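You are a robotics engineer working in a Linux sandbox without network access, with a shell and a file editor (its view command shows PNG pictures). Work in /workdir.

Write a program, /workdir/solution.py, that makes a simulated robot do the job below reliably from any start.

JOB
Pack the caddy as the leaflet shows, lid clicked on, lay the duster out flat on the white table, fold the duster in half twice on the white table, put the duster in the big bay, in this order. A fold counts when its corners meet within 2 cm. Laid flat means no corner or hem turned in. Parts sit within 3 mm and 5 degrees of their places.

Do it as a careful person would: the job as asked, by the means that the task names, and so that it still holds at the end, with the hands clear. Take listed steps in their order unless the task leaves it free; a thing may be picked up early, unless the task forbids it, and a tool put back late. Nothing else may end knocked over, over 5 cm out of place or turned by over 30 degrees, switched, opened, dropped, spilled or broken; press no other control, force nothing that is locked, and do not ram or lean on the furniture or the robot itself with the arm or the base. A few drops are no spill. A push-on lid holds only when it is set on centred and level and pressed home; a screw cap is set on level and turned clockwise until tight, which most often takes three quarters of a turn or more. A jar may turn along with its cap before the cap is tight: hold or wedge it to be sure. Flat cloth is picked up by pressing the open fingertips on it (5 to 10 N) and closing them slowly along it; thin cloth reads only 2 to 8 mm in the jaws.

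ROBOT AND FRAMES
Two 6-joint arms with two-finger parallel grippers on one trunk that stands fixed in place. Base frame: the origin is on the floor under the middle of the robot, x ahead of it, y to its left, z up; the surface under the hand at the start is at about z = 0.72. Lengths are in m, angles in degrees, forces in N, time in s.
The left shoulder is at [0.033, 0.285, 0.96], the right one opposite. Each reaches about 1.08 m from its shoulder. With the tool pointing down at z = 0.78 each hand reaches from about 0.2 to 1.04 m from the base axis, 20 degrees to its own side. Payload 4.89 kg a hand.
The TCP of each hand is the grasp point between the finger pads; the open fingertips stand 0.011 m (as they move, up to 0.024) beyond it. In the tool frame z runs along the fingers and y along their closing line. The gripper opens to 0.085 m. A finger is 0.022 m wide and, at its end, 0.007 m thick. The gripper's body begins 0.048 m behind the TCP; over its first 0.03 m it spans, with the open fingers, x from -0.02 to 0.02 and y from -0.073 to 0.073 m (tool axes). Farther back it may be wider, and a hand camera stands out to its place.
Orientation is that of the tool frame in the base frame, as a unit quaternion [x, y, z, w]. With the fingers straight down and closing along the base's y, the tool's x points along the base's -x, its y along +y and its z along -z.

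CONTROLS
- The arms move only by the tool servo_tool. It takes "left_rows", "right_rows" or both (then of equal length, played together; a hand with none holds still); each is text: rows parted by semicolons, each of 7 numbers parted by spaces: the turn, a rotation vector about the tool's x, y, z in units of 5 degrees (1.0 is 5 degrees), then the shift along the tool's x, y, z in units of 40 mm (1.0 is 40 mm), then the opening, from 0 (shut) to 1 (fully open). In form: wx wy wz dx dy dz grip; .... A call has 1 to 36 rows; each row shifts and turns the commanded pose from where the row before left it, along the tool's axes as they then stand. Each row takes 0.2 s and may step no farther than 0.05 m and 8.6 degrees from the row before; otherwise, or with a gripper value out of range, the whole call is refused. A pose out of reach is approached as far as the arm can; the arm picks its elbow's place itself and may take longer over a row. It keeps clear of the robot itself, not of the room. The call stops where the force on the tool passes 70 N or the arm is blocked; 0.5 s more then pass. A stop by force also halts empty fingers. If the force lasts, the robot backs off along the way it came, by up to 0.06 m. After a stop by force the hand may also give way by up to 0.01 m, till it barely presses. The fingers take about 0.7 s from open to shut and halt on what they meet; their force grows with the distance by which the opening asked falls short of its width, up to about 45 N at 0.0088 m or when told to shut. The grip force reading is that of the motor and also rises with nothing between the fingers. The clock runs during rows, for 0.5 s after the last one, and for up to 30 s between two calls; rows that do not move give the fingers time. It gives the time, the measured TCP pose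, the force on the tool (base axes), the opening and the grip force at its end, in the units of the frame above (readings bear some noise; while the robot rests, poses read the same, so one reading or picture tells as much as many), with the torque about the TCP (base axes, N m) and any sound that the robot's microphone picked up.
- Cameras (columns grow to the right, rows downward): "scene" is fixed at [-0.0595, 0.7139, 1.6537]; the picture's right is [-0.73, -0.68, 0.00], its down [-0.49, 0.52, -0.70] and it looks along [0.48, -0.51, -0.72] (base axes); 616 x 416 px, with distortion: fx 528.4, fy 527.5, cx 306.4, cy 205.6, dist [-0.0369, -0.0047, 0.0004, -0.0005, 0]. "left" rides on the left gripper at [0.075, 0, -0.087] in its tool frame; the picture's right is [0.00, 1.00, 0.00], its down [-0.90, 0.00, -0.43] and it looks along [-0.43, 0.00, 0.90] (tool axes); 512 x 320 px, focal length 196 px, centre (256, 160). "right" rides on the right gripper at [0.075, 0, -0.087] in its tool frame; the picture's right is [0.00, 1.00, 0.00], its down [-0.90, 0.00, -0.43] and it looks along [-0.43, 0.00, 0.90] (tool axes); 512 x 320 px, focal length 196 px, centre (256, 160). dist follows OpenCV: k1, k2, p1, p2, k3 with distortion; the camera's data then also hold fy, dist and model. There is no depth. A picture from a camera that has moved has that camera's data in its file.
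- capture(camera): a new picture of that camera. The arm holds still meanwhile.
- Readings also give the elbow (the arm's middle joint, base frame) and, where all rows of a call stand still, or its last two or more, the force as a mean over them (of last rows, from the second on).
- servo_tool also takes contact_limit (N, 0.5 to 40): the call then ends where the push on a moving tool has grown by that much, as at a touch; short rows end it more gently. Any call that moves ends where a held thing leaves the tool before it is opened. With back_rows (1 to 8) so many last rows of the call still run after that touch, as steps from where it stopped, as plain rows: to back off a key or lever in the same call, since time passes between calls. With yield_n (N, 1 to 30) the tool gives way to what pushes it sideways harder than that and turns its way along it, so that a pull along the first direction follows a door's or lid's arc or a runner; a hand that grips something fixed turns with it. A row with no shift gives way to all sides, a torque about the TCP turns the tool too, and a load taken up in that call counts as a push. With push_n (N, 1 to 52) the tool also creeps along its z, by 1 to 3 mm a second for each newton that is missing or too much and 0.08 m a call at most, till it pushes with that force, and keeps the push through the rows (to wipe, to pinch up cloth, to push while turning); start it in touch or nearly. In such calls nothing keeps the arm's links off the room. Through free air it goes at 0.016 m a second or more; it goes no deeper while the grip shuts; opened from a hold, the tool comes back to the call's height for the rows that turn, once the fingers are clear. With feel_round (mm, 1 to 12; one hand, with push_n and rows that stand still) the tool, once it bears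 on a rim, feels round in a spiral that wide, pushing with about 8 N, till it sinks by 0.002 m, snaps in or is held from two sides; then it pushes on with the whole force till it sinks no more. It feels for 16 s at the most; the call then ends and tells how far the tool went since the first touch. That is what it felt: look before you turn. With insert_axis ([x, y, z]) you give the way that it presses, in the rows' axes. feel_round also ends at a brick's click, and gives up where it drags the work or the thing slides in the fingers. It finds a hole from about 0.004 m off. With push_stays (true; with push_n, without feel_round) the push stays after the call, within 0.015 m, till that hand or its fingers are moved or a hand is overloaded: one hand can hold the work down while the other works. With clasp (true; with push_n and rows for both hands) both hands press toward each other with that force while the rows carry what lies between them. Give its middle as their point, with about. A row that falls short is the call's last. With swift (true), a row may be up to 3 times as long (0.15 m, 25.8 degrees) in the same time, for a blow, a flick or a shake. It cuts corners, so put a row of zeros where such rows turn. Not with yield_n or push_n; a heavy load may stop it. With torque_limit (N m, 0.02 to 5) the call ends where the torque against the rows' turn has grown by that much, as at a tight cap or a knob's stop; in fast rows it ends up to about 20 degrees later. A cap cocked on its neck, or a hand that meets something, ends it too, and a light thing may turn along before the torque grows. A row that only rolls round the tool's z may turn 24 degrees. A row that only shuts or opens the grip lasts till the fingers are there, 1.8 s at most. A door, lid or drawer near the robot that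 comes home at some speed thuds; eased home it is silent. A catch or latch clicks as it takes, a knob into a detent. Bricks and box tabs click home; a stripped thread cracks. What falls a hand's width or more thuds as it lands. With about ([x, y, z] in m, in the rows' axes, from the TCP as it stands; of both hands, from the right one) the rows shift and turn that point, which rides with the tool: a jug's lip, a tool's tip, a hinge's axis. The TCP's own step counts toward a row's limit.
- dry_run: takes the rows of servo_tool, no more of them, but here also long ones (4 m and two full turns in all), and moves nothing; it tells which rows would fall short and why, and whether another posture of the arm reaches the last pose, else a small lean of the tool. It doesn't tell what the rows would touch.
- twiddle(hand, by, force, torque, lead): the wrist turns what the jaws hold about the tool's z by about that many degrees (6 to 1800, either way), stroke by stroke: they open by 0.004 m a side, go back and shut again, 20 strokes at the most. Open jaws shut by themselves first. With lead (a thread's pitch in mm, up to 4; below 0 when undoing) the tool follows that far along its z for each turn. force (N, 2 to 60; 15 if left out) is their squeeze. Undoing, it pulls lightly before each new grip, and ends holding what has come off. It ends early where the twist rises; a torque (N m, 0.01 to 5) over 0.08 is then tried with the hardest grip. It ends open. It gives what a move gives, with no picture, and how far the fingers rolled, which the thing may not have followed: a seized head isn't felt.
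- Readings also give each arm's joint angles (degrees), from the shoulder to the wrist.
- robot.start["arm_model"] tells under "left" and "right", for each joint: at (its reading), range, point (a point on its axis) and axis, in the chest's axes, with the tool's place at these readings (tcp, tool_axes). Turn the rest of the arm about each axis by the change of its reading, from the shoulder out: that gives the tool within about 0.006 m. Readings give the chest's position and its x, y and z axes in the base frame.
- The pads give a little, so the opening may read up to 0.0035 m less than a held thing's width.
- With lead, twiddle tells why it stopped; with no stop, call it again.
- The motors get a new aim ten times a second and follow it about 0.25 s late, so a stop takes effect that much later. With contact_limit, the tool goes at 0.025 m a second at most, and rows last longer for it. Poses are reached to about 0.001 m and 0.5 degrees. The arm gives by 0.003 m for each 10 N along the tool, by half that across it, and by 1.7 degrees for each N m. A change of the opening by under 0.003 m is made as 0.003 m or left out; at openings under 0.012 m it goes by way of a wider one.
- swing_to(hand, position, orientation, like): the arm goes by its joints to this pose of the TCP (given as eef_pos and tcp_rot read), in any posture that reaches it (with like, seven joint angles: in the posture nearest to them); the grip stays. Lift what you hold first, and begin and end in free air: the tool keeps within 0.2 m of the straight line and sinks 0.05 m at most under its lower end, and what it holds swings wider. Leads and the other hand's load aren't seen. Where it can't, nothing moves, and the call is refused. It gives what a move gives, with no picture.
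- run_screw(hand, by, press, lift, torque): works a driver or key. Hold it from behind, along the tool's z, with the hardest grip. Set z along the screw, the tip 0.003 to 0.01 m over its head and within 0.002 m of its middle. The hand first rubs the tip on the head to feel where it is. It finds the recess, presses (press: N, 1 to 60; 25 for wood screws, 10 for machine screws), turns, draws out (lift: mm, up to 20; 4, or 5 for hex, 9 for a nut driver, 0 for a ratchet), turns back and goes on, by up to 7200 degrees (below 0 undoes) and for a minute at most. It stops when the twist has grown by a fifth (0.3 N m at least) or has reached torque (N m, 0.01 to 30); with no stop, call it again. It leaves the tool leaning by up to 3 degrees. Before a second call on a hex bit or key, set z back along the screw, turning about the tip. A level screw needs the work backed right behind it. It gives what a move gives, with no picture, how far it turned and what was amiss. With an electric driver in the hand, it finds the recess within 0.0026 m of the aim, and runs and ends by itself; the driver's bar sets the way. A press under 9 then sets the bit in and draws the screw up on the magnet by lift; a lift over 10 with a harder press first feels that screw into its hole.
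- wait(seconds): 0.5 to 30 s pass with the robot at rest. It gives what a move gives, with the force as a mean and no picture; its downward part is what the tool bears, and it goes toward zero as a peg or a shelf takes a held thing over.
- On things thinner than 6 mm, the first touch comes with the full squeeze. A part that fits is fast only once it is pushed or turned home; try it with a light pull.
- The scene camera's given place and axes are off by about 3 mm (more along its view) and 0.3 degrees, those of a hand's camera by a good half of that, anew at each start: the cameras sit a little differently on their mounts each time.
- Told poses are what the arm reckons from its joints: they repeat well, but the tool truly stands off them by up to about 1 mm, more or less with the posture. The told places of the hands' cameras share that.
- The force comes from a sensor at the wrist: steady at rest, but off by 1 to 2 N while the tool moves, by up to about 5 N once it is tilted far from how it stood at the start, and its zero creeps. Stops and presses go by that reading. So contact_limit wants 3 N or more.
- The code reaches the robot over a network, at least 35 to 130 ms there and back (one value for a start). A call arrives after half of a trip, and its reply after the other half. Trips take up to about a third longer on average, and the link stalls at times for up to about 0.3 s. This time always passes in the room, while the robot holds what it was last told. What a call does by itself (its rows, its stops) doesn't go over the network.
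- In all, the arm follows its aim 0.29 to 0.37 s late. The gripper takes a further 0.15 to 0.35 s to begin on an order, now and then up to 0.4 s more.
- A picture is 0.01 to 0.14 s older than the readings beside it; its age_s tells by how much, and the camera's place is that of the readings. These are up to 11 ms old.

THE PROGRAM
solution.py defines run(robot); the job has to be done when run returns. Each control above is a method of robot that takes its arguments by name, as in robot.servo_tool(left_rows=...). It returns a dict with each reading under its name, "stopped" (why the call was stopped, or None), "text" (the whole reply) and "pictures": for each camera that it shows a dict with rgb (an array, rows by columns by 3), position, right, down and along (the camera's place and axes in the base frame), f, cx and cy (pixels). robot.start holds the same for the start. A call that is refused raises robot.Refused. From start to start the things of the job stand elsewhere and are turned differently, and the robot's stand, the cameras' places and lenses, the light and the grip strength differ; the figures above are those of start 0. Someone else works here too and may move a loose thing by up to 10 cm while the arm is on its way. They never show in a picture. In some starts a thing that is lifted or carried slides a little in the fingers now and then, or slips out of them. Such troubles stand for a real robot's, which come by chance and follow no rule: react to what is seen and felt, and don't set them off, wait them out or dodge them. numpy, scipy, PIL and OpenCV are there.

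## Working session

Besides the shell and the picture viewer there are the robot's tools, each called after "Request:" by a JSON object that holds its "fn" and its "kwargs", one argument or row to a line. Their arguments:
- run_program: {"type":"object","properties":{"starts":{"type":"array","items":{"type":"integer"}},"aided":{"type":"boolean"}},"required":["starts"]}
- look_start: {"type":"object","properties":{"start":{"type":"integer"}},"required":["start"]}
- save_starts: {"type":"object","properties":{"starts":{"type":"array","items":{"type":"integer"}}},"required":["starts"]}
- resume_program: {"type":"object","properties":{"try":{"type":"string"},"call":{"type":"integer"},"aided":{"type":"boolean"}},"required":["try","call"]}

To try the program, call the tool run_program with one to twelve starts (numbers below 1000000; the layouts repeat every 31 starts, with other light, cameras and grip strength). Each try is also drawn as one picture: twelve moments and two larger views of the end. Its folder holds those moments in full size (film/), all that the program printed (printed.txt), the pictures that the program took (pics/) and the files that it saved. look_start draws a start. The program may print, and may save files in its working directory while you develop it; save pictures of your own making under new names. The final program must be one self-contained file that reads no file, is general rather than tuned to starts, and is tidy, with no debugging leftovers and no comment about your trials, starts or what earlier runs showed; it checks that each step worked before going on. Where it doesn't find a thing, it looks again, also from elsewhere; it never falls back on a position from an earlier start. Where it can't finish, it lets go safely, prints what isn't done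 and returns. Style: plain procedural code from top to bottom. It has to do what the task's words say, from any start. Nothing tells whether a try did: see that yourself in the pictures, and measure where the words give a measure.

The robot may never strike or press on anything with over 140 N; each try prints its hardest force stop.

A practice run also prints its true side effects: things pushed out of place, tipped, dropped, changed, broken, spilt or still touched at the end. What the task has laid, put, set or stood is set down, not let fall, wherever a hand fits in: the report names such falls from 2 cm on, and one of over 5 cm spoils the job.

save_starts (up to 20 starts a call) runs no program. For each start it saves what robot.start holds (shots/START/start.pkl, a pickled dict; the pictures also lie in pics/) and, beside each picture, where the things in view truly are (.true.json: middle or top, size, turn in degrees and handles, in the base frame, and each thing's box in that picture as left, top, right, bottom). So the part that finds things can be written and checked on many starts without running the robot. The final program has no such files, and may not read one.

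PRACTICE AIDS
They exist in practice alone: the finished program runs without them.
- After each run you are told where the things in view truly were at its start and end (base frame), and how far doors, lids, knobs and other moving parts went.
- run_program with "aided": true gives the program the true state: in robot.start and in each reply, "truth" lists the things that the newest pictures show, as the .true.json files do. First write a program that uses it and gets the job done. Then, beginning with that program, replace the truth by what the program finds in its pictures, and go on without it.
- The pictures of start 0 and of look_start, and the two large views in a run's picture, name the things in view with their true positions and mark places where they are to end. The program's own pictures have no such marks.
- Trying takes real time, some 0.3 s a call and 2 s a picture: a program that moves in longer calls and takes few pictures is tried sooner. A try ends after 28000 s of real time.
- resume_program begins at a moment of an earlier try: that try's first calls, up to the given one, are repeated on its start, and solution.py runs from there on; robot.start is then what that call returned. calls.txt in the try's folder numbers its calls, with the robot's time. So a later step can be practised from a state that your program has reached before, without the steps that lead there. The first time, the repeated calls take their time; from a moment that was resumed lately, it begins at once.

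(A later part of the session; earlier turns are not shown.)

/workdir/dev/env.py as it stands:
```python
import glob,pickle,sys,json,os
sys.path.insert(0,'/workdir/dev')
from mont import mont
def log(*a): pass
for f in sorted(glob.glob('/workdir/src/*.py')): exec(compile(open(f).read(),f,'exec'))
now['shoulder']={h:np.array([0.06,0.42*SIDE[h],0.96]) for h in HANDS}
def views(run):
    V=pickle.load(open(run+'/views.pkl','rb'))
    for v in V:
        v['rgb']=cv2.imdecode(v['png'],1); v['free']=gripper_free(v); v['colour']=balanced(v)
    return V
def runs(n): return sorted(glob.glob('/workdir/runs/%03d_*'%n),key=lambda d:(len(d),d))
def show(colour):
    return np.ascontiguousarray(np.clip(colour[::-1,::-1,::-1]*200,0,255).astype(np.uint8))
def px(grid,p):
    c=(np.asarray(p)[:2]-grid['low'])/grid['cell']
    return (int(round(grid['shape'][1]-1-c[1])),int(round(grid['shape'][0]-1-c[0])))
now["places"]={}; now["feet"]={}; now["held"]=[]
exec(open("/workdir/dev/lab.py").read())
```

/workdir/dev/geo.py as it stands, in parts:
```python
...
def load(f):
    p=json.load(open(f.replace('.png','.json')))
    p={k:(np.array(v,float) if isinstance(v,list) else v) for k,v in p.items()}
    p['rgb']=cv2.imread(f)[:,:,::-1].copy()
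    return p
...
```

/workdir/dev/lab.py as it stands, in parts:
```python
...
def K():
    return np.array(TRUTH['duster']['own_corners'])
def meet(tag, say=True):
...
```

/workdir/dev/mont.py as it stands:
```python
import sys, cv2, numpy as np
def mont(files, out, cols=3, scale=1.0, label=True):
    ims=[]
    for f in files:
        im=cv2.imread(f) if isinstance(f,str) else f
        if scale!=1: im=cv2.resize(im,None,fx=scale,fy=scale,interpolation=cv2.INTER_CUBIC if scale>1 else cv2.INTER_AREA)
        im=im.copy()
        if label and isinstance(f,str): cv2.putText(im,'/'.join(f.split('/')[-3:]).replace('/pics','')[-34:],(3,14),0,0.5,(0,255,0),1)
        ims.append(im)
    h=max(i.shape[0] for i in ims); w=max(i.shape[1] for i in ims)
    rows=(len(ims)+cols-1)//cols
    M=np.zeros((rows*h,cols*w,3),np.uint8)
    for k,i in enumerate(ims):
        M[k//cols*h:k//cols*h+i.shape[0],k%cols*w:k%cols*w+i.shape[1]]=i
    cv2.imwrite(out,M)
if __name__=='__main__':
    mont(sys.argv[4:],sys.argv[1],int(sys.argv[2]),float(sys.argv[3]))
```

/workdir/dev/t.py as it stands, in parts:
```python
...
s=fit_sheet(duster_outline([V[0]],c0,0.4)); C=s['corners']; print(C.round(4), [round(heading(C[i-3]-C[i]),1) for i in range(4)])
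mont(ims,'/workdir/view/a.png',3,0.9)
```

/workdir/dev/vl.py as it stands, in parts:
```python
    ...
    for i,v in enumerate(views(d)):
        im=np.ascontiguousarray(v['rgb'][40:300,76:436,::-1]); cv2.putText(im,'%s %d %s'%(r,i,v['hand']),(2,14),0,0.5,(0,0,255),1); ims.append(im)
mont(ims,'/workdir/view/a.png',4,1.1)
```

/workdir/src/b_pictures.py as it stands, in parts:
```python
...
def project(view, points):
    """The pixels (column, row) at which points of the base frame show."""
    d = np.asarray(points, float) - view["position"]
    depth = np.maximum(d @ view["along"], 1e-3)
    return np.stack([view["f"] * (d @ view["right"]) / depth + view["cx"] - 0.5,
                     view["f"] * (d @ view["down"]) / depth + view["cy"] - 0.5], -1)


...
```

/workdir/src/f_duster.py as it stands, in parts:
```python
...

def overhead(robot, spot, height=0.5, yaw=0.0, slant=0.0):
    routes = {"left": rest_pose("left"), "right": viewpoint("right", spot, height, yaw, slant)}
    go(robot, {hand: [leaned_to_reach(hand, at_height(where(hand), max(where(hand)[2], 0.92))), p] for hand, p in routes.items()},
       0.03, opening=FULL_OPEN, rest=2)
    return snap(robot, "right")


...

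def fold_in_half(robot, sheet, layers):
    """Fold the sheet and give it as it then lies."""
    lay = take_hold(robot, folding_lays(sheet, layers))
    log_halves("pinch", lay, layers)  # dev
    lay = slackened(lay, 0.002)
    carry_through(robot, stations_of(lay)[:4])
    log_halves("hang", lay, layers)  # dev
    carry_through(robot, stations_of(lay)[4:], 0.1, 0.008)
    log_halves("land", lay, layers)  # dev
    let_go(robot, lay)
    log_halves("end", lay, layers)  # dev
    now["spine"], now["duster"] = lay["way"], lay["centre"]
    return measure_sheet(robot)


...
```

Request:
{"fn": "run_program", "kwargs": {
  "starts": [279,280,281,282,283,284,285,286,287,288,289,290],
  "aided": true
}}

```text
start 279: the program ran to its end; ended at 723 s after 376 calls; force stops 0; side effects: none; picture: runs/056_start279/film.png
truly, at the start (base frame, m): little wax tin middle [0.292, 0.03, 0.736], turned 120.0 degrees; cork block middle [0.388, 0.03, 0.735], turned -6.0 degrees; dark filler stick middle [0.547, 0.043, 0.755], turned -90.0 degrees; wax brush middle [0.497, 0.043, 0.767], turned -90.0 degrees; red wax lid middle [0.557, -0.063, 0.725], turned 7.0 degrees; duster middle [0.465, -0.226, 0.744], its own corners [[0.505, -0.272, 0.721], [0.454, -0.365, 0.721], [0.537, -0.259, 0.735], [0.399, -0.083, 0.721]], 21% lying open; white table top [0.517, -0.06, 0.72], turned -90.0 degrees; big bay top [0.444, 0.21, 0.725], turned -90.0 degrees; brush holder middle [0.522, 0.043, 0.73], turned -90.0 degrees; caddy leaflet middle [0.718, 0.28, 0.853], turned -92.0 degrees; polishing caddy middle [0.408, 0.21, 0.734], turned -90.0 degrees
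truly, at the end (base frame, m): little wax tin middle [0.294, 0.277, 0.742], turned 100.0 degrees; cork block middle [0.294, 0.214, 0.741], turned -90.0 degrees; dark filler stick middle [0.294, 0.165, 0.756], turned 179.0 degrees; wax brush middle [0.293, 0.124, 0.768], turned -110.0 degrees; red wax lid middle [0.294, 0.277, 0.758], turned -14.0 degrees; duster middle [0.553, -0.213, 0.726], its own corners [[0.631, -0.374, 0.739], [0.544, -0.298, 0.721], [0.343, -0.115, 0.721], [0.652, -0.073, 0.747]], 54% lying open; white table top [0.517, -0.06, 0.72], turned -90.0 degrees; big bay top [0.444, 0.208, 0.725], turned -90.0 degrees; caddy leaflet middle [0.718, 0.28, 0.853], turned -92.0 degrees; polishing caddy middle [0.408, 0.207, 0.734], turned -90.0 degrees

start 280: the program ran to its end; ended at 680 s after 357 calls; force stops 0; side effects: none; picture: runs/056_start280/film.png
truly, at the start (base frame, m): little wax tin middle [0.442, 0.018, 0.736], turned 42.0 degrees; cork block middle [0.64, -0.016, 0.735], turned 15.0 degrees; dark filler stick middle [0.754, 0.097, 0.755], turned -88.0 degrees; wax brush middle [0.704, 0.095, 0.767], turned -88.0 degrees; red wax lid middle [0.556, 0.032, 0.725], turned -164.0 degrees; duster middle [0.57, -0.231, 0.751], its own corners [[0.625, -0.23, 0.721], [0.617, -0.347, 0.721], [0.642, -0.243, 0.735], [0.513, -0.122, 0.721]], 17% lying open; white table top [0.667, -0.01, 0.72], turned -90.0 degrees; big bay top [0.594, 0.26, 0.725], turned -90.0 degrees; polishing caddy middle [0.558, 0.26, 0.734], turned -90.0 degrees; caddy leaflet middle [0.848, 0.356, 0.853], turned -86.0 degrees; brush holder middle [0.729, 0.096, 0.73], turned -88.0 degrees
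truly, at the end (base frame, m): little wax tin middle [0.442, 0.327, 0.742], turned 21.0 degrees; cork block middle [0.44, 0.265, 0.741], turned -91.0 degrees; dark filler stick middle [0.441, 0.216, 0.756], turned 179.0 degrees; wax brush middle [0.441, 0.174, 0.768], turned -108.0 degrees; red wax lid middle [0.442, 0.327, 0.758], turned 176.0 degrees; duster middle [0.599, 0.259, 0.73], its own corners [[0.672, 0.161, 0.727], [0.673, 0.171, 0.73], [0.673, 0.178, 0.73], [0.683, 0.215, 0.742]], 28% lying open; white table top [0.667, -0.01, 0.72], turned -90.0 degrees; big bay top [0.592, 0.258, 0.725], turned -90.0 degrees; caddy leaflet middle [0.848, 0.356, 0.853], turned -86.0 degrees; polishing caddy middle [0.556, 0.258, 0.734], turned -90.0 degrees; brush holder middle [0.729, 0.096, 0.73], turned -88.0 degrees; corner cap middle [0.438, -0.825, 0.739], turned -90.0 degrees; upright divider middle [0.603, -0.825, 0.768], turned -90.0 degrees
bay [7, 10, 17, 40, 47, 57] z[7, 10, 10, 22] 0.28 0.749

start 281: the program ran to its end; ended at 641 s after 358 calls; force stops 0; side effects: none; picture: runs/056_start281/film.png
truly, at the start (base frame, m): little wax tin middle [0.422, 0.07, 0.736], turned -107.0 degrees; cork block middle [0.63, 0.014, 0.735], turned -127.0 degrees; dark filler stick middle [0.692, 0.105, 0.755], turned -95.0 degrees; wax brush middle [0.642, 0.109, 0.767], turned -95.0 degrees; red wax lid middle [0.546, 0.09, 0.725], turned -95.0 degrees; duster middle [0.549, -0.238, 0.745], its own corners [[0.614, -0.241, 0.722], [0.565, -0.352, 0.721], [0.602, -0.243, 0.773], [0.505, -0.115, 0.721]], 21% lying open; white table top [0.667, -0.01, 0.72], turned -90.0 degrees; big bay top [0.594, 0.26, 0.725], turned -90.0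 degrees; polishing caddy middle [0.558, 0.26, 0.734], turned -90.0 degrees; brush holder middle [0.667, 0.107, 0.73], turned -95.0 degrees; caddy leaflet middle [0.868, 0.345, 0.853], turned -87.0 degrees
truly, at the end (base frame, m): little wax tin middle [0.445, 0.33, 0.742], turned -113.0 degrees; cork block middle [0.444, 0.267, 0.741], turned -90.0 degrees; dark filler stick middle [0.443, 0.218, 0.756], turned 180.0 degrees; wax brush middle [0.444, 0.177, 0.768], turned -116.0 degrees; red wax lid middle [0.445, 0.33, 0.758], turned -116.0 degrees; duster middle [0.588, 0.291, 0.733], its own corners [[0.629, 0.2, 0.729], [0.643, 0.202, 0.739], [0.696, 0.232, 0.728], [0.63, 0.212, 0.743]], 27% lying open; white table top [0.667, -0.01, 0.72], turned -90.0 degrees; big bay top [0.595, 0.26, 0.725], turned -90.0 degrees; caddy leaflet middle [0.868, 0.345, 0.853], turned -87.0 degrees; polishing caddy middle [0.559, 0.26, 0.734], turned -90.0 degrees; brush holder middle [0.667, 0.108, 0.73], turned -94.0 degrees; corner cap middle [0.438, -0.825, 0.739], turned -90.0 degrees; upright divider middle [0.603, -0.825, 0.768], turned -90.0 degrees
bay [17, 17, 18, 62, 71, 74] z[9, 19, 8, 23] 0.27 0.766

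start 282: the program ran to its end; ended at 714 s after 398 calls; force stops 0; side effects: none; picture: runs/056_start282/film.png
truly, at the start (base frame, m): little wax tin middle [0.571, 0.244, 0.736], turned -88.0 degrees; cork block middle [0.653, 0.251, 0.735], turned 77.0 degrees; dark filler stick middle [0.884, 0.192, 0.755], turned -56.0 degrees; wax brush middle [0.843, 0.164, 0.767], turned -56.0 degrees; red wax lid middle [0.675, 0.168, 0.725], turned 48.0 degrees; duster middle [0.675, -0.049, 0.745], its own corners [[0.736, -0.051, 0.721], [0.725, -0.161, 0.721], [0.719, -0.049, 0.765], [0.594, 0.073, 0.725]], 18% lying open; white table top [0.817, 0.14, 0.72], turned -90.0 degrees; big bay top [0.744, 0.41, 0.725], turned -90.0 degrees; polishing caddy middle [0.708, 0.41, 0.734], turned -90.0 degrees; brush holder middle [0.864, 0.178, 0.73], turned -56.0 degrees
truly, at the end (base frame, m): little wax tin middle [0.594, 0.481, 0.742], turned -89.0 degrees; cork block middle [0.594, 0.419, 0.741], turned 90.0 degrees; dark filler stick middle [0.594, 0.37, 0.756], turned 180.0 degrees; wax brush middle [0.593, 0.329, 0.768], turned -77.0 degrees; red wax lid middle [0.594, 0.481, 0.758], turned 18.0 degrees; duster middle [0.743, 0.432, 0.733], its own corners [[0.785, 0.349, 0.729], [0.819, 0.331, 0.735], [0.853, 0.38, 0.735], [0.793, 0.369, 0.75]], 29% lying open; white table top [0.817, 0.14, 0.72], turned -90.0 degrees; big bay top [0.744, 0.41, 0.725], turned -90.0 degrees; caddy leaflet middle [1.012, 0.502, 0.853], turned -86.0 degrees; polishing caddy middle [0.708, 0.411, 0.734], turned -90.0 degrees; corner cap middle [0.588, -0.675, 0.739], turned -90.0 degrees; corner cap middle [0.588, -0.717, 0.739], turned -90.0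 degrees; brush holder middle [0.864, 0.178, 0.73], turned -56.0 degrees; corner cap middle [0.588, -0.759, 0.739], turned -90.0 degrees; corner cap middle [0.588, -0.801, 0.739], turned -90.0 degrees; upright divider middle [0.753, -0.675, 0.768], turned -90.0 degrees
bay [30, 39, 48, 60, 63, 75] z[9, 15, 15, 30] 0.29 0.758

start 283: the program ran to its end; ended at 782 s after 445 calls; force stops 0; side effects: none; picture: runs/056_start283/film.png
truly, at the start (base frame, m): little wax tin middle [0.748, 0.176, 0.736], turned 82.0 degrees; cork block middle [0.771, 0.092, 0.735], turned -96.0 degrees; dark filler stick middle [0.882, 0.174, 0.755], turned -95.0 degrees; wax brush middle [0.832, 0.178, 0.767], turned -95.0 degrees; red wax lid middle [0.591, 0.178, 0.725], turned 36.0 degrees; duster middle [0.667, -0.084, 0.744], its own corners [[0.697, -0.107, 0.721], [0.642, -0.182, 0.724], [0.736, -0.105, 0.721], [0.676, 0.031, 0.721]], 15% lying open; white table top [0.817, 0.09, 0.72], turned -90.0 degrees; big bay top [0.744, 0.36, 0.725], turned -90.0 degrees; polishing caddy middle [0.708, 0.36, 0.734], turned -90.0 degrees; brush holder middle [0.857, 0.176, 0.73], turned -95.0 degrees
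truly, at the end (base frame, m): little wax tin middle [0.594, 0.43, 0.742], turned 80.0 degrees; cork block middle [0.593, 0.368, 0.741], turned -90.0 degrees; dark filler stick middle [0.594, 0.317, 0.756], turned 180.0 degrees; wax brush middle [0.594, 0.276, 0.768], turned -115.0 degrees; red wax lid middle [0.594, 0.43, 0.758], turned 20.0 degrees; duster middle [0.749, 0.369, 0.73], its own corners [[0.826, 0.286, 0.731], [0.822, 0.287, 0.733], [0.842, 0.32, 0.727], [0.826, 0.285, 0.727]], 26% lying open; white table top [0.817, 0.09, 0.72], turned -90.0 degrees; big bay top [0.744, 0.36, 0.725], turned -90.0 degrees; caddy leaflet middle [1.012, 0.447, 0.853], turned -93.0 degrees; polishing caddy middle [0.708, 0.36, 0.734], turned -90.0 degrees; brush holder middle [0.857, 0.176, 0.73], turned -95.0 degrees; corner cap middle [0.588, -0.725, 0.739], turned -90.0 degrees; corner cap middle [0.588, -0.767, 0.739], turned -90.0 degrees; corner cap middle [0.588, -0.809, 0.739], turned -90.0 degrees
bay [4, 5, 7, 38, 38, 39] z[11, 13, 7, 7] 0.26 0.756

start 284: the program ran to its end; ended at 664 s after 361 calls; force stops 0; side effects: none; picture: runs/056_start284/film.png
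truly, at the start (base frame, m): little wax tin middle [0.57, 0.105, 0.736], turned -103.0 degrees; cork block middle [0.664, 0.08, 0.735], turned 73.0 degrees; dark filler stick middle [0.783, 0.088, 0.755], turned -57.0 degrees; wax brush middle [0.741, 0.061, 0.767], turned -57.0 degrees; red wax lid middle [0.573, -0.014, 0.725], turned 79.0 degrees; duster middle [0.653, -0.204, 0.744], its own corners [[0.705, -0.224, 0.728], [0.655, -0.322, 0.721], [0.651, -0.165, 0.747], [0.668, -0.121, 0.721]], 19% lying open; white table top [0.767, -0.01, 0.72], turned -90.0 degrees; big bay top [0.694, 0.26, 0.725], turned -90.0 degrees; polishing caddy middle [0.658, 0.26, 0.734], turned -90.0 degrees; brush holder middle [0.762, 0.074, 0.73], turned -57.0 degrees
truly, at the end (base frame, m): little wax tin middle [0.544, 0.328, 0.742], turned -133.0 degrees; cork block middle [0.543, 0.265, 0.741], turned 90.0 degrees; dark filler stick middle [0.543, 0.216, 0.756], turned 179.0 degrees; wax brush middle [0.542, 0.176, 0.768], turned -80.0 degrees; red wax lid middle [0.544, 0.328, 0.758], turned 58.0 degrees; duster middle [0.697, 0.281, 0.733], its own corners [[0.799, 0.22, 0.727], [0.747, 0.232, 0.75], [0.755, 0.195, 0.751], [0.755, 0.197, 0.741]], 26% lying open; white table top [0.767, -0.01, 0.72], turned -90.0 degrees; big bay top [0.694, 0.259, 0.725], turned -90.0 degrees; caddy leaflet middle [0.96, 0.347, 0.853], turned -89.0 degrees; polishing caddy middle [0.658, 0.259, 0.734], turned -90.0 degrees; brush holder middle [0.763, 0.073, 0.73], turned -58.0 degrees; corner cap middle [0.538, -0.825, 0.739], turned -90.0 degrees
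bay [10, 37, 38, 52, 56, 58] z[7, 30, 31, 21] 0.26 0.754

start 285: the program ran to its end; ended at 939 s after 510 calls; force stops 0; side effects: none; picture: runs/056_start285/film.png
truly, at the start (base frame, m): little wax tin middle [0.734, 0.093, 0.736], turned 93.0 degrees; cork block middle [0.645, 0.155, 0.735], turned -141.0 degrees; dark filler stick middle [0.879, 0.121, 0.755], turned -80.0 degrees; wax brush middle [0.83, 0.112, 0.767], turned -80.0 degrees; red wax lid middle [0.918, 0.012, 0.725], turned 179.0 degrees; duster middle [0.748, -0.14, 0.746], its own corners [[0.792, -0.145, 0.721], [0.767, -0.24, 0.721], [0.771, -0.121, 0.777], [0.688, -0.072, 0.721]], 18% lying open; white table top [0.817, 0.04, 0.72], turned -90.0 degrees; big bay top [0.744, 0.31, 0.725], turned -90.0 degrees; polishing caddy middle [0.708, 0.31, 0.734], turned -90.0 degrees; brush holder middle [0.854, 0.117, 0.73], turned -80.0 degrees
truly, at the end (base frame, m): little wax tin middle [0.594, 0.381, 0.742], turned 78.0 degrees; cork block middle [0.593, 0.318, 0.741], turned -90.0 degrees; dark filler stick middle [0.593, 0.268, 0.756], turned 180.0 degrees; wax brush middle [0.594, 0.227, 0.768], turned -100.0 degrees; red wax lid middle [0.594, 0.381, 0.758], turned 170.0 degrees; duster middle [0.753, 0.317, 0.73], its own corners [[0.842, 0.245, 0.728], [0.834, 0.236, 0.731], [0.835, 0.267, 0.74], [0.828, 0.237, 0.73]], 26% lying open; white table top [0.817, 0.04, 0.72], turned -90.0 degrees; big bay top [0.744, 0.31, 0.725], turned -90.0 degrees; caddy leaflet middle [0.993, 0.407, 0.853], turned -91.0 degrees; polishing caddy middle [0.708, 0.31, 0.734], turned -90.0 degrees; brush holder middle [0.854, 0.117, 0.73], turned -80.0 degrees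; corner cap middle [0.588, -0.775, 0.739], turned -90.0 degrees; corner cap middle [0.588, -0.817, 0.739], turned -90.0 degrees
bay [6, 12, 16, 26, 32, 32] z[8, 11, 20, 10] 0.26 0.752

start 286: the program ran to its end; ended at 715 s after 381 calls; force stops 0; side effects: none; picture: runs/056_start286/film.png
truly, at the start (base frame, m): little wax tin middle [0.734, 0.097, 0.736], turned 61.0 degrees; cork block middle [0.642, 0.094, 0.735], turned 65.0 degrees; dark filler stick middle [0.901, 0.135, 0.755], turned -94.0 degrees; wax brush middle [0.851, 0.138, 0.767], turned -94.0 degrees; red wax lid middle [0.865, 0.046, 0.725], turned -33.0 degrees; duster middle [0.757, -0.152, 0.744], its own corners [[0.805, -0.179, 0.721], [0.717, -0.244, 0.721], [0.774, -0.134, 0.776], [0.766, -0.041, 0.721]], 19% lying open; white table top [0.867, 0.04, 0.72], turned -90.0 degrees; big bay top [0.794, 0.31, 0.725], turned -90.0 degrees; polishing caddy middle [0.758, 0.31, 0.734], turned -90.0 degrees; brush holder middle [0.876, 0.136, 0.73], turned -94.0 degrees
truly, at the end (base frame, m): little wax tin middle [0.643, 0.38, 0.742], turned 41.0 degrees; cork block middle [0.642, 0.317, 0.741], turned 91.0 degrees; dark filler stick middle [0.642, 0.269, 0.756], turned -180.0 degrees; wax brush middle [0.641, 0.227, 0.768], turned -114.0 degrees; red wax lid middle [0.643, 0.38, 0.758], turned -53.0 degrees; duster middle [0.78, -0.098, 0.724], its own corners [[0.884, -0.263, 0.726], [0.912, 0.022, 0.721], [0.614, 0.058, 0.722], [0.65, -0.224, 0.734]], 76% lying open; white table top [0.867, 0.04, 0.72], turned -90.0 degrees; big bay top [0.793, 0.31, 0.725], turned -90.0 degrees

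start 287: the program ran to its end; ended at 862 s after 491 calls; force stops 0; side effects: none; picture: runs/056_start287/film.png
truly, at the start (base frame, m): little wax tin middle [0.549, 0.104, 0.736], turned 88.0 degrees; cork block middle [0.708, 0.112, 0.735], turned 80.0 degrees; dark filler stick middle [0.766, 0.188, 0.755], turned -89.0 degrees; wax brush middle [0.716, 0.187, 0.767], turned -89.0 degrees; red wax lid middle [0.604, 0.201, 0.725], turned 96.0 degrees; duster middle [0.643, -0.107, 0.746], its own corners [[0.693, -0.136, 0.721], [0.62, -0.224, 0.721], [0.704, -0.142, 0.756], [0.601, 0.011, 0.721]], 21% lying open; white table top [0.767, 0.09, 0.72], turned -90.0 degrees; big bay top [0.694, 0.36, 0.725], turned -90.0 degrees; polishing caddy middle [0.658, 0.36, 0.734], turned -90.0 degrees; caddy leaflet middle [0.98, 0.427, 0.853], turned -90.0 degrees; brush holder middle [0.741, 0.188, 0.73], turned -89.0 degrees
truly, at the end (base frame, m): little wax tin middle [0.545, 0.431, 0.742], turned 69.0 degrees; cork block middle [0.544, 0.368, 0.741], turned 90.0 degrees; dark filler stick middle [0.545, 0.319, 0.756], turned 180.0 degrees; wax brush middle [0.545, 0.277, 0.768], turned -109.0 degrees; red wax lid middle [0.545, 0.431, 0.758], turned 55.0 degrees; duster middle [0.697, 0.383, 0.731], its own corners [[0.753, 0.317, 0.728], [0.771, 0.274, 0.727], [0.799, 0.307, 0.727], [0.754, 0.32, 0.727]], 29% lying open; white table top [0.767, 0.09, 0.72], turned -90.0 degrees; big bay top [0.695, 0.36, 0.725], turned -90.0 degrees; caddy leaflet middle [0.98, 0.427, 0.853], turned -90.0 degrees; polishing caddy middle [0.659, 0.36, 0.734], turned -90.0 degrees; brush holder middle [0.741, 0.188, 0.73], turned -89.0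 degrees; corner cap middle [0.538, -0.725, 0.739], turned -90.0 degrees; corner cap middle [0.538, -0.767, 0.739], turned -90.0 degrees; corner cap middle [0.538, -0.809, 0.739], turned -90.0 degrees; upright divider middle [0.703, -0.725, 0.768], turned -90.0 degrees; corner cap middle [0.538, -0.851, 0.739], turned -90.0 degrees
bay [3, 43, 47, 47, 47, 49] z[8, 7, 7, 7] 0.29 0.753

start 288: the program ran to its end; ended at 1022 s after 575 calls; force stops 0; side effects: none; picture: runs/056_start288/film.png
truly, at the start (base frame, m): little wax tin middle [0.486, 0.103, 0.736], turned -165.0 degrees; cork block middle [0.57, 0.108, 0.735], turned -82.0 degrees; dark filler stick middle [0.724, 0.11, 0.755], turned -72.0 degrees; wax brush middle [0.676, 0.094, 0.767], turned -72.0 degrees; red wax lid middle [0.455, -0.005, 0.725], turned 49.0 degrees; duster middle [0.516, -0.21, 0.745], its own corners [[0.58, -0.203, 0.721], [0.567, -0.315, 0.721], [0.559, -0.193, 0.783], [0.431, -0.116, 0.721]], 23% lying open; white table top [0.667, -0.01, 0.72], turned -90.0 degrees; big bay top [0.594, 0.26, 0.725], turned -90.0 degrees; caddy leaflet middle [0.873, 0.328, 0.853], turned -89.0 degrees; polishing caddy middle [0.558, 0.26, 0.734], turned -90.0 degrees; brush holder middle [0.7, 0.102, 0.73], turned -72.0 degrees
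truly, at the end (base frame, m): little wax tin middle [0.444, 0.331, 0.742], turned 165.0 degrees; cork block middle [0.443, 0.268, 0.741], turned -90.0 degrees; dark filler stick middle [0.442, 0.219, 0.756], turned 179.0 degrees; wax brush middle [0.442, 0.178, 0.768], turned -92.0 degrees; red wax lid middle [0.444, 0.331, 0.758], turned 29.0 degrees; duster middle [0.599, 0.243, 0.73], its own corners [[0.663, 0.161, 0.748], [0.672, 0.161, 0.733], [0.7, 0.211, 0.728], [0.663, 0.162, 0.752]], 26% lying open; white table top [0.667, -0.01, 0.72], turned -90.0 degrees; big bay top [0.593, 0.26, 0.725], turned -90.0 degrees; caddy leaflet middle [0.873, 0.328, 0.853], turned -89.0 degrees; polishing caddy middle [0.557, 0.261, 0.734], turned -90.0 degrees; brush holder middle [0.7, 0.102, 0.73], turned -72.0 degrees; corner cap middle [0.438, -0.825, 0.739], turned -90.0 degrees; upright divider middle [0.603, -0.825, 0.768], turned -90.0 degrees; corner cap middle [0.438, -0.867, 0.739], turned -90.0 degrees
bay [4, 17, 21, 58, 65, 66] z[28, 13, 8, 32] 0.26 0.754

start 289: the program ran to its end; ended at 754 s after 412 calls; force stops 0; side effects: none; picture: runs/056_start289/film.png
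truly, at the start (base frame, m): little wax tin middle [0.538, 0.064, 0.736], turned -59.0 degrees; cork block middle [0.798, -0.035, 0.735], turned 148.0 degrees; dark filler stick middle [0.744, 0.09, 0.755], turned -89.0 degrees; wax brush middle [0.694, 0.089, 0.767], turned -89.0 degrees; red wax lid middle [0.415, 0.019, 0.725], turned -107.0 degrees; duster middle [0.569, -0.205, 0.748], its own corners [[0.621, -0.214, 0.724], [0.573, -0.305, 0.721], [0.566, -0.164, 0.794], [0.607, -0.137, 0.721]], 18% lying open; white table top [0.667, -0.01, 0.72], turned -90.0 degrees; big bay top [0.594, 0.26, 0.725], turned -90.0 degrees; polishing caddy middle [0.558, 0.26, 0.734], turned -90.0 degrees; caddy leaflet middle [0.875, 0.353, 0.853], turned -90.0 degrees; brush holder middle [0.719, 0.09, 0.73], turned -89.0 degrees
truly, at the end (base frame, m): little wax tin middle [0.445, 0.329, 0.742], turned -79.0 degrees; cork block middle [0.443, 0.266, 0.741], turned 91.0 degrees; dark filler stick middle [0.444, 0.218, 0.756], turned 180.0 degrees; wax brush middle [0.443, 0.176, 0.768], turned -109.0 degrees; red wax lid middle [0.445, 0.329, 0.758], turned -128.0 degrees; duster middle [0.584, -0.139, 0.722], its own corners [[0.646, 0.01, 0.722], [0.69, -0.314, 0.721], [0.411, -0.289, 0.726], [0.449, 0.045, 0.721]], 85% lying open; white table top [0.667, -0.01, 0.72], turned -90.0 degrees; big bay top [0.595, 0.259, 0.725], turned -90.0 degrees; polishing caddy middle [0.559, 0.259, 0.734], turned -90.0 degrees

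start 290: the program ran to its end; ended at 679 s after 360 calls; force stops 0; side effects: none; picture: runs/056_start290/film.png
truly, at the start (base frame, m): little wax tin middle [0.617, 0.007, 0.736], turned 13.0 degrees; cork block middle [0.817, 0.01, 0.735], turned 74.0 degrees; dark filler stick middle [0.729, 0.114, 0.755], turned -82.0 degrees; wax brush middle [0.68, 0.106, 0.767], turned -82.0 degrees; red wax lid middle [0.447, 0.075, 0.725], turned 95.0 degrees; duster middle [0.593, -0.191, 0.746], its own corners [[0.633, -0.205, 0.721], [0.607, -0.292, 0.721], [0.599, -0.163, 0.771], [0.558, -0.098, 0.721]], 19% lying open; white table top [0.667, -0.01, 0.72], turned -90.0 degrees; big bay top [0.594, 0.26, 0.725], turned -90.0 degrees; caddy leaflet middle [0.869, 0.326, 0.853], turned -90.0 degrees; polishing caddy middle [0.558, 0.26, 0.734], turned -90.0 degrees; brush holder middle [0.704, 0.11, 0.73], turned -82.0 degrees
truly, at the end (base frame, m): little wax tin middle [0.442, 0.329, 0.742], turned -6.0 degrees; cork block middle [0.443, 0.266, 0.741], turned 90.0 degrees; dark filler stick middle [0.443, 0.217, 0.756], turned 180.0 degrees; wax brush middle [0.443, 0.176, 0.768], turned -100.0 degrees; red wax lid middle [0.442, 0.329, 0.758], turned 75.0 degrees; duster middle [0.585, 0.264, 0.731], its own corners [[0.636, 0.165, 0.74], [0.631, 0.188, 0.734], [0.693, 0.209, 0.727], [0.666, 0.217, 0.73]], 28% lying open; white table top [0.667, -0.01, 0.72], turned -90.0 degrees; big bay top [0.594, 0.26, 0.725], turned -90.0 degrees; caddy leaflet middle [0.869, 0.326, 0.853], turned -90.0 degrees; polishing caddy middle [0.558, 0.26, 0.734], turned -90.0 degrees; brush holder middle [0.704, 0.11, 0.73], turned -82.0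 degrees; corner cap middle [0.438, -0.825, 0.739], turned -90.0 degrees; upright divider middle [0.603, -0.825, 0.768], turned -90.0 degrees
bay [24, 28, 46, 61, 66, 73] z[20, 14, 7, 10] 0.28 0.757
```

```bash
cd /workdir; dev/sm 056
```

```text
279 1 | @171 19 > 45 > 96(s11 c12 h4) i12 97(s15 c6 h4) i8 97(s10 c5 h1)  || flat D1 z[6,1,1,6] l2.0 r2.0  || fold1 [5, 8] l2.0 r2.4  || fold2 50 25 . 40 > 44 > !duster would not  || flat D75 z[19,1,1,27] @723
280 1 | @190 15 > 45 > 57 > 86 i39 95(s9 c13 h2) i13 96(s10 c5 h1)  || flat D8 z[6,7,1,12]  || square D3 z[5,7,1,12] l2.1 r2.3  || fold1 [7, 12] l2.3 r2.1  || fold2 37 l2.8  || bay 57 @680
281 -1 | @168 20 > 26 > 96(s9 c12 h2) i12 97(s9 c14 h2) i11 97(s6 c14 h2) > 98(s5 c11 h2) i11 98(s4 c9 h1)  || flat D22 z[1,15,4,10] l2.1 r2.1  || fold1 [6, 27] l3.2 r3.2  || fold2 90 l3.7  || bay 74 @641
282 1 | @168 16 > 49 > 74 > 89 i47 97(s7 c23 h2) i23 98(s5 c19 h1) > 97(s5 c22 h1) i12 97(s5 c21 h1) i21 98(s5 c3 h1)  || flat D3 z[1,8,1,21] l2.5 r2.2  || fold1 [5, 23] l3.2 r3.2  || fold2 103 l4.0  || bay 75 @714
283 1 | @204 13 > 39 > 86 i37 91 i39 95 i41 96(s9 c15 h4) i11 97(s9 c15 h3) i8 97(s9 c11 h3) > 97(s11 c10 h2) i10 97(s12 c6 h2) i12 > 96(s10 c8 h2)  || flat D18 z[1,14,1,17] l2.0 r2.5  || fold1 [6, 24] l2.5 r2.8  || fold2 52 l3.1  || bay 39 @781
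284 -1 | @188 17 > 35 > 92 i27 94 i11 94 i9 94 > 97(s9 c15 h1) i15 97(s10 c9 h2)  || flat D25 z[8,20,1,10] l2.2 r2.2  || fold1 [11, 28] l3.2 r3.2  || fold2 85 l4.7  || bay 58 @664
285 -1 | @173 17 . 43 > 72 > 79 > 90 i42 89 i31 89 i32 90 i28 90 > 98(s3 c15 h2) i15 98(s2 c15 h2) > 87 i48 89 i37 98(s4 c14 h2) i9 98(s3 c14 h2) i14 99(s5 c8 h1)  || flat D8 z[1,1,12,17] l1.9 r1.9  || fold1 [5, 10] l2.9 r2.6  || fold2 29 l3.8  || bay 32 @939
286 1 | @242 18 > 23 > 60 > 66 > 88 i26 89 i19 89 i15 89 > 77 > r0.0 !pinch did not !duster would not  || flat D59 z[6,1,2,14] @715
287 1 | @150 20 > 55 > 58 > 82 i52 84 i50 87 i42 88 i36 87 i37 87 > 87 i50 90 i31 90 i30 90 > 97(s6 c9 h2)  || flat D18 z[1,2,1,5] l2.0 r2.0  || fold1 [6, 13] l2.3 r2.3  || fold2 78 l3.2  || bay 49 @862
288 -1 | @321 22 > 54 > 56 > 60 > 80 i68 78 i69 79 > 85 i56 85 i59 85 > !duster would not  || flat D102 z[1,11,2,4]  || square D96 z[1,8,2,7] l2.0 r4.0  || fold1 [10, 19] l10.8 r3.2  || fold2 24 l4.4  || bay 66 @1022
289 1 | @220 17 . 28 > 62 > 66 > 86 i47 86 i48 88 i46 90 i34 90 i31 91 i34 91 > 92 i35 92 i30 91 > !duster would not  || flat D52 z[2,1,6,1] @753
290 -1 | @170 17 . 33 > 67 > 97(s5 c12 h2) i12 97(s5 c11 h1) > 96(s7 c10 h2) i10 97(s6 c8 h2)  || flat D15 z[1,21,1,3] l2.0 r2.0  || fold1 [9, 49] l2.0 r2.4  || fold2 82 l3.2  || bay 73 @678
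```

```bash
cd /workdir; for s in 279 280 281 282 283 284 285 287 288 290; do echo "== $s"; grep -h "HALVES" runs/056_start$s/log.txt | head -8 | sed 's/HALVES //' | awk '{printf "%s%s", $0, (NR%2? "   | ":"\n")}'; done
```

```text
== 279
pinch (-147 -162 6) (146 -171 1) (-144 166 6) (150 163 1)   | hang (-11 -165 17) (11 -168 13) (-11 167 18) (14 162 19)
land (-149 -164 7) (-148 -169 1) (-147 169 7) (-142 168 1)   | end (-159 -164 7) (-158 -169 1) (-152 168 6) (-150 167 2)
pinch (-143 -84 2) (-142 -87 7) (137 -87 7) (158 -80 1)   | hang (-7 -75 17) (-34 -84 23) (23 -87 34) (-6 -92 18)
land (-146 -82 1) (-149 -84 4) (-90 -89 1) (-136 -92 1)   | end (-131 -35 2) (-128 -38 4) (-81 -42 1) (-121 -45 1)
== 280
pinch (-142 -165 5) (150 -168 7) (-143 164 12) (147 168 1)   | hang (-9 -165 18) (9 -168 16) (-32 162 24) (-17 165 16)
land (-144 -170 7) (-146 -173 1) (-149 161 13) (-150 163 1)   | end (-153 -170 7) (-155 -173 1) (-159 161 13) (-161 162 1)
pinch (-144 -80 1) (-144 -75 13) (150 -77 7) (153 -81 1)   | hang (-17 -73 16) (-40 -68 33) (8 -70 17) (-8 -72 14)
land (-150 -84 2) (-136 -87 16) (-134 -81 1) (-145 -80 1)   | end (-135 -29 4) (-105 -38 16) (-129 -30 1) (-138 -28 3)
== 281
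pinch (-134 -172 5) (137 -151 15) (-149 161 9) (147 168 1)   | hang (-17 -165 17) (16 -144 25) (-19 166 19) (-1 167 13)
land (-151 -167 4) (-130 -151 1) (-150 167 7) (-149 168 1)   | end (-162 -164 5) (-141 -148 1) (-160 169 7) (-158 169 1)
pinch (-147 -70 7) (-146 -72 1) (131 -98 4) (132 -68 1)   | hang (-31 -42 19) (-17 -48 18) (11 -115 68) (-22 -67 32)
land (-152 -52 6) (-144 -57 3) (-77 -125 5) (-130 -73 13)   | end (-122 -7 14) (-127 -6 4) (-66 -72 4) (-115 -20 13)
== 282
pinch (-143 -167 1) (147 -165 7) (-139 160 21) (140 164 2)   | hang (-19 -165 14) (4 -165 16) (-30 164 26) (-7 163 18)
land (-151 -168 4) (-148 -169 1) (-142 161 24) (-149 162 2)   | end (-161 -165 4) (-157 -166 1) (-153 161 24) (-159 162 2)
pinch (-143 -60 3) (-141 -53 24) (130 -96 3) (145 -85 1)   | hang (-21 -32 22) (-44 -37 39) (14 -110 61) (-25 -71 10)
land (-142 -43 3) (-129 -47 25) (-74 -123 1) (-143 -81 8)   | end (-132 7 3) (-117 1 24) (-66 -72 1) (-135 -32 7)
== 283
pinch (-142 -151 17) (143 -173 1) (-144 161 1) (143 160 14)   | hang (-30 -143 20) (-10 -169 19) (-8 161 12) (14 159 19)
land (-144 -153 22) (-145 -172 7) (-151 162 4) (-147 161 1)   | end (-155 -152 22) (-156 -171 7) (-161 160 5) (-157 160 1)
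pinch (-140 -84 1) (-140 -88 5) (131 -81 21) (150 -84 6)   | hang (-7 -77 15) (-32 -85 30) (28 -81 37) (11 -83 16)
land (-147 -81 2) (-143 -86 12) (-95 -76 1) (-141 -87 2)   | end (-138 -31 2) (-119 -45 12) (-86 -26 1) (-132 -37 1)
== 284
pinch (-141 -171 8) (144 -162 10) (-134 144 20) (148 169 1)   | hang (-17 -166 18) (2 -162 19) (-26 145 25) (-6 166 14)
land (-142 -172 16) (-139 -169 7) (-142 143 21) (-153 163 4)   | end (-153 -170 17) (-150 -167 7) (-153 143 21) (-164 162 4)
pinch (-149 -74 4) (-131 -64 21) (129 -92 17) (145 -80 7)   | hang (-20 -83 19) (-34 -70 39) (17 -109 63) (2 -75 19)
land (-148 -76 26) (-119 -51 28) (-76 -123 1) (-132 -72 15)   | end (-122 -8 22) (-88 2 27) (-62 -65 1) (-106 -7 13)
== 285
pinch (-135 -169 1) (145 -171 1) (-140 158 9) (136 158 16)   | hang (-4 -165 21) (-6 -169 16) (-19 163 23) (8 159 23)
land (-142 -168 2) (-145 -172 1) (-145 163 11) (-148 164 1)   | end (-154 -167 2) (-156 -171 1) (-154 161 11) (-157 162 1)
pinch (-140 -86 1) (-137 -85 11) (143 -74 2) (146 -80 1)   | hang (-12 -72 20) (-35 -82 35) (16 -74 24) (-1 -88 22)
land (-142 -88 1) (-138 -86 14) (-114 -98 1) (-122 -98 2)   | end (-124 -35 1) (-114 -36 11) (-98 -48 2) (-106 -49 3)
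== 287
pinch (-132 -156 2) (148 -168 1) (-144 165 1) (148 160 2)   | hang (-3 -155 28) (1 -166 15) (-4 166 13) (15 157 19)
land (-137 -159 7) (-147 -169 8) (-152 167 2) (-149 162 1)   | end (-148 -159 7) (-158 -168 8) (-164 163 2) (-161 158 1)
pinch (-136 -88 1) (-129 -97 2) (135 -55 7) (148 -64 7)   | hang (2 -73 16) (7 -108 67) (21 -41 42) (5 -56 33)
land (-148 -81 1) (-105 -110 1) (-81 -45 9) (-108 -51 1)   | end (-136 -12 1) (-110 -40 1) (-63 16 8) (-90 13 1)
== 288
pinch (-74 -92 7) (152 -162 1) (-124 179 1) (149 168 6)   | hang (-29 -140 18) (9 -163 13) (-39 172 37) (14 166 21)
land (-150 -151 5) (-149 -161 3) (-131 184 2) (-143 171 4)   | end (-153 -152 4) (-155 -162 2) (-140 182 2) (-153 169 5)
pinch (-157 -64 1) (-141 -79 5) (119 -88 3) (145 -87 2)   | hang (-19 -79 23) (2 -68 11) (22 -73 30) (7 -74 11)
land (-138 -85 5) (-152 -74 6) (-129 -82 3) (-151 -74 1)   | end (-134 -31 5) (-150 -21 6) (-128 -29 3) (-149 -22 1)
== 290
pinch (-145 -170 1) (141 -161 21) (-138 158 2) (148 165 1)   | hang (-19 -166 14) (20 -152 23) (-20 157 20) (-7 168 14)
land (-149 -170 1) (-115 -135 1) (-148 159 7) (-147 167 1)   | end (-159 -169 1) (-124 -135 1) (-158 159 4) (-156 167 1)
pinch (-149 -69 1) (-144 -67 4) (113 -54 1) (145 -90 1)   | hang (-4 1 1) (-32 -40 27) (-15 -23 11) (21 -80 19)
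land (-182 -11 9) (-145 -50 5) (-151 -16 6) (-138 -82 6)   | end (-185 44 10) (-147 3 4) (-155 40 6) (-145 -27 3)
```

```bash
cd /workdir/dev; cat > v2.py <<'E'
from env import *
# v2.py run layer starts... : overhead before, pinch l/r, let_go l/r, overhead after, for fold 1 or 2
run=int(sys.argv[1]); n=int(sys.argv[2]); ims=[]
for s in sys.argv[3:]:
    V=pickle.load(open('/workdir/runs/%03d_start%s/views.pkl'%(run,s),'rb'))
    P=[i for i,v in enumerate(V) if v['who'][0]=='pinch' and 'fold_in_half' in v['who']]
    i=P[2*n-2]; j=next(k for k in range(i,len(V)) if V[k]['who'][0]=='overhead')
    for k in (i-1,i,i+1,i+2,i+3,j):
        v=V[k]; im=np.ascontiguousarray(cv2.imdecode(v['png'],1)[:,:,::-1])
        for c in v['truth']['duster']['own_corners']: cv2.circle(im,tuple(np.round(project(v,np.array(c))).astype(int).tolist()),4,(0,0,255),1)
        if v['who'][0]=='overhead':
            c=project(v,np.array(v['truth']['duster']['middle'])); im=cv2.resize(cv2.getRectSubPix(im,(256,160),tuple(map(float,c))),(512,320))
        cv2.putText(im,'%s %d %s'%(s,k,v['hand'][0]),(2,18),0,0.7,(0,0,255),2); ims.append(im[:250])
mont(ims,'/workdir/view/a.png',6,0.6)
E
python3 v2.py 56 2 279 281 282 283 284 287 290
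```

```text
Traceback (most recent call last):
  File "/workdir/dev/v2.py", line 12, in <module>
    c=project(v,np.array(v['truth']['duster']['middle'])); im=cv2.resize(cv2.getRectSubPix(im,(256,160),tuple(map(float,c))),(512,320))
                         ~~~~~~~~~~~~~~~~~~~~^^^^^^^^^^
KeyError: 'middle'
```

View /workdir/view/a.png

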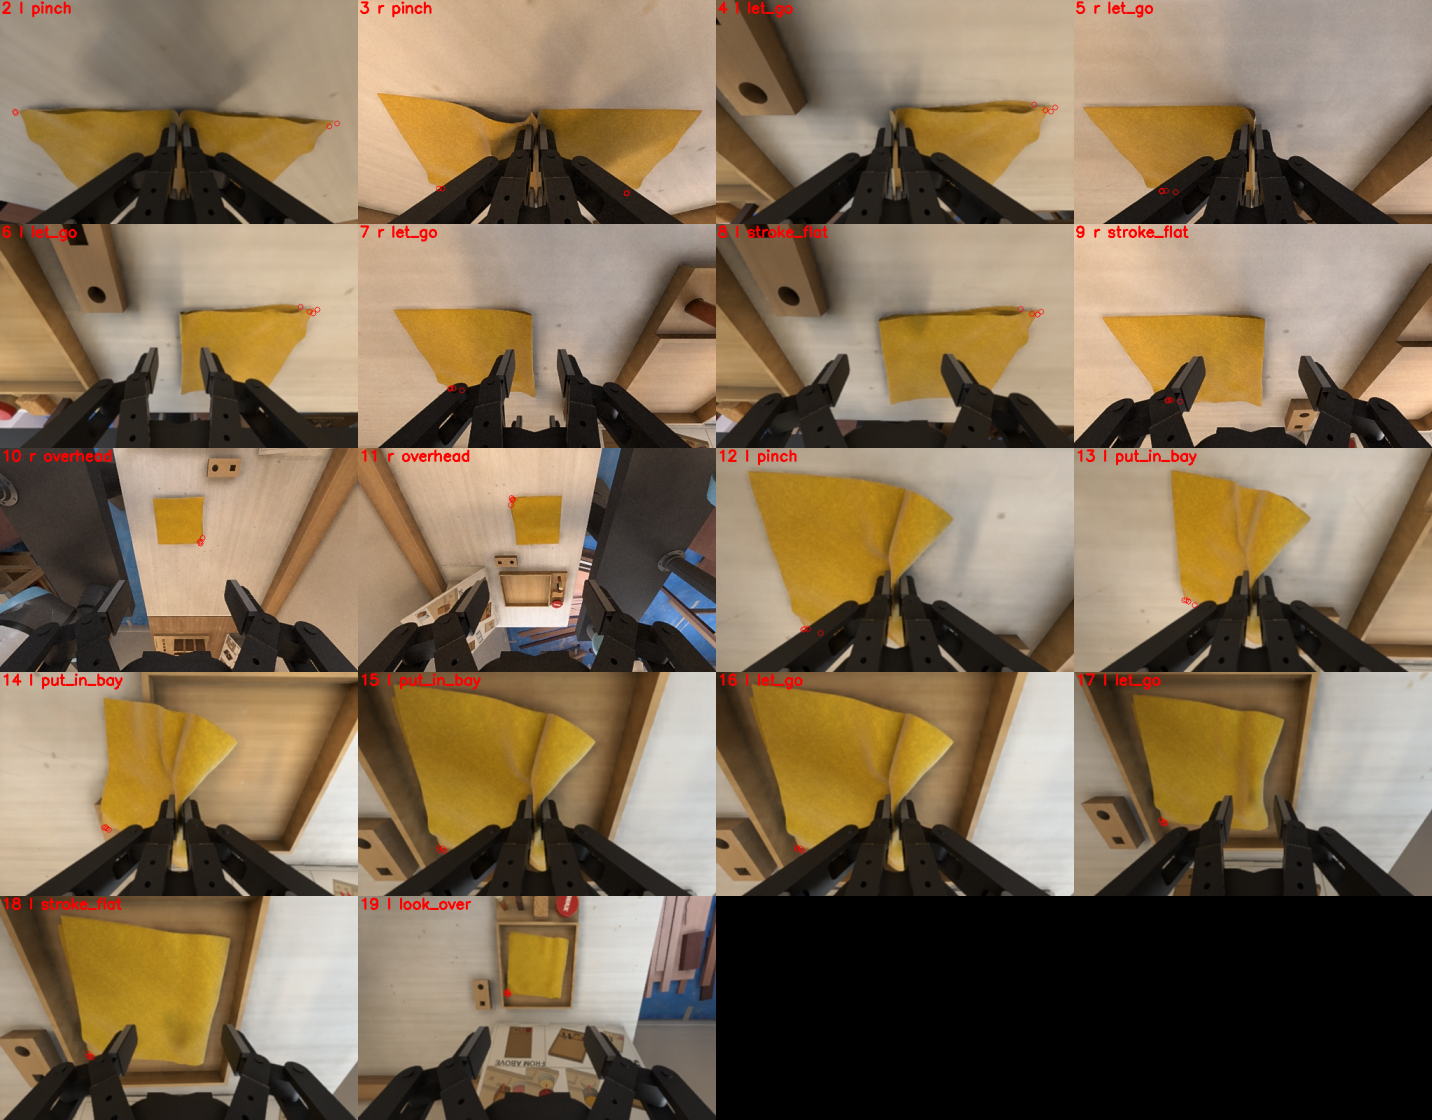

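```bash
cd /workdir/dev; sed -i "s/np.array(v\['truth'\]\['duster'\]\['middle'\])/np.array(v['truth']['duster'].get('position',v['truth']['duster'].get('center',[0,0,0])))/" v2.py; python3 -c "
import pickle
V=pickle.load(open('/workdir/runs/056_start279/views.pkl','rb')); print(V[-1]['truth']['duster'])"
```

```text
{'name': 'duster', 'centre': [0.553, -0.213, 0.726], 'corners': [[0.643, -0.375, 0.721], [0.663, -0.117, 0.732], [0.537, -0.067, 0.721], [0.343, -0.115, 0.721]], 'top_z': 0.751, 'own_corners': [[0.631, -0.374, 0.739], [0.544, -0.298, 0.721], [0.343, -0.115, 0.721], [0.652, -0.073, 0.747]], 'lies_open': 0.54}
```

```bash
cd /workdir/dev; sed -i "s/.get('position',v\['truth'\]\['duster'\].get('center',\[0,0,0\]))/['centre']/" v2.py; python3 v2.py 56 2 279 281 282 283 284 287 290
```

```text
(no output)
```

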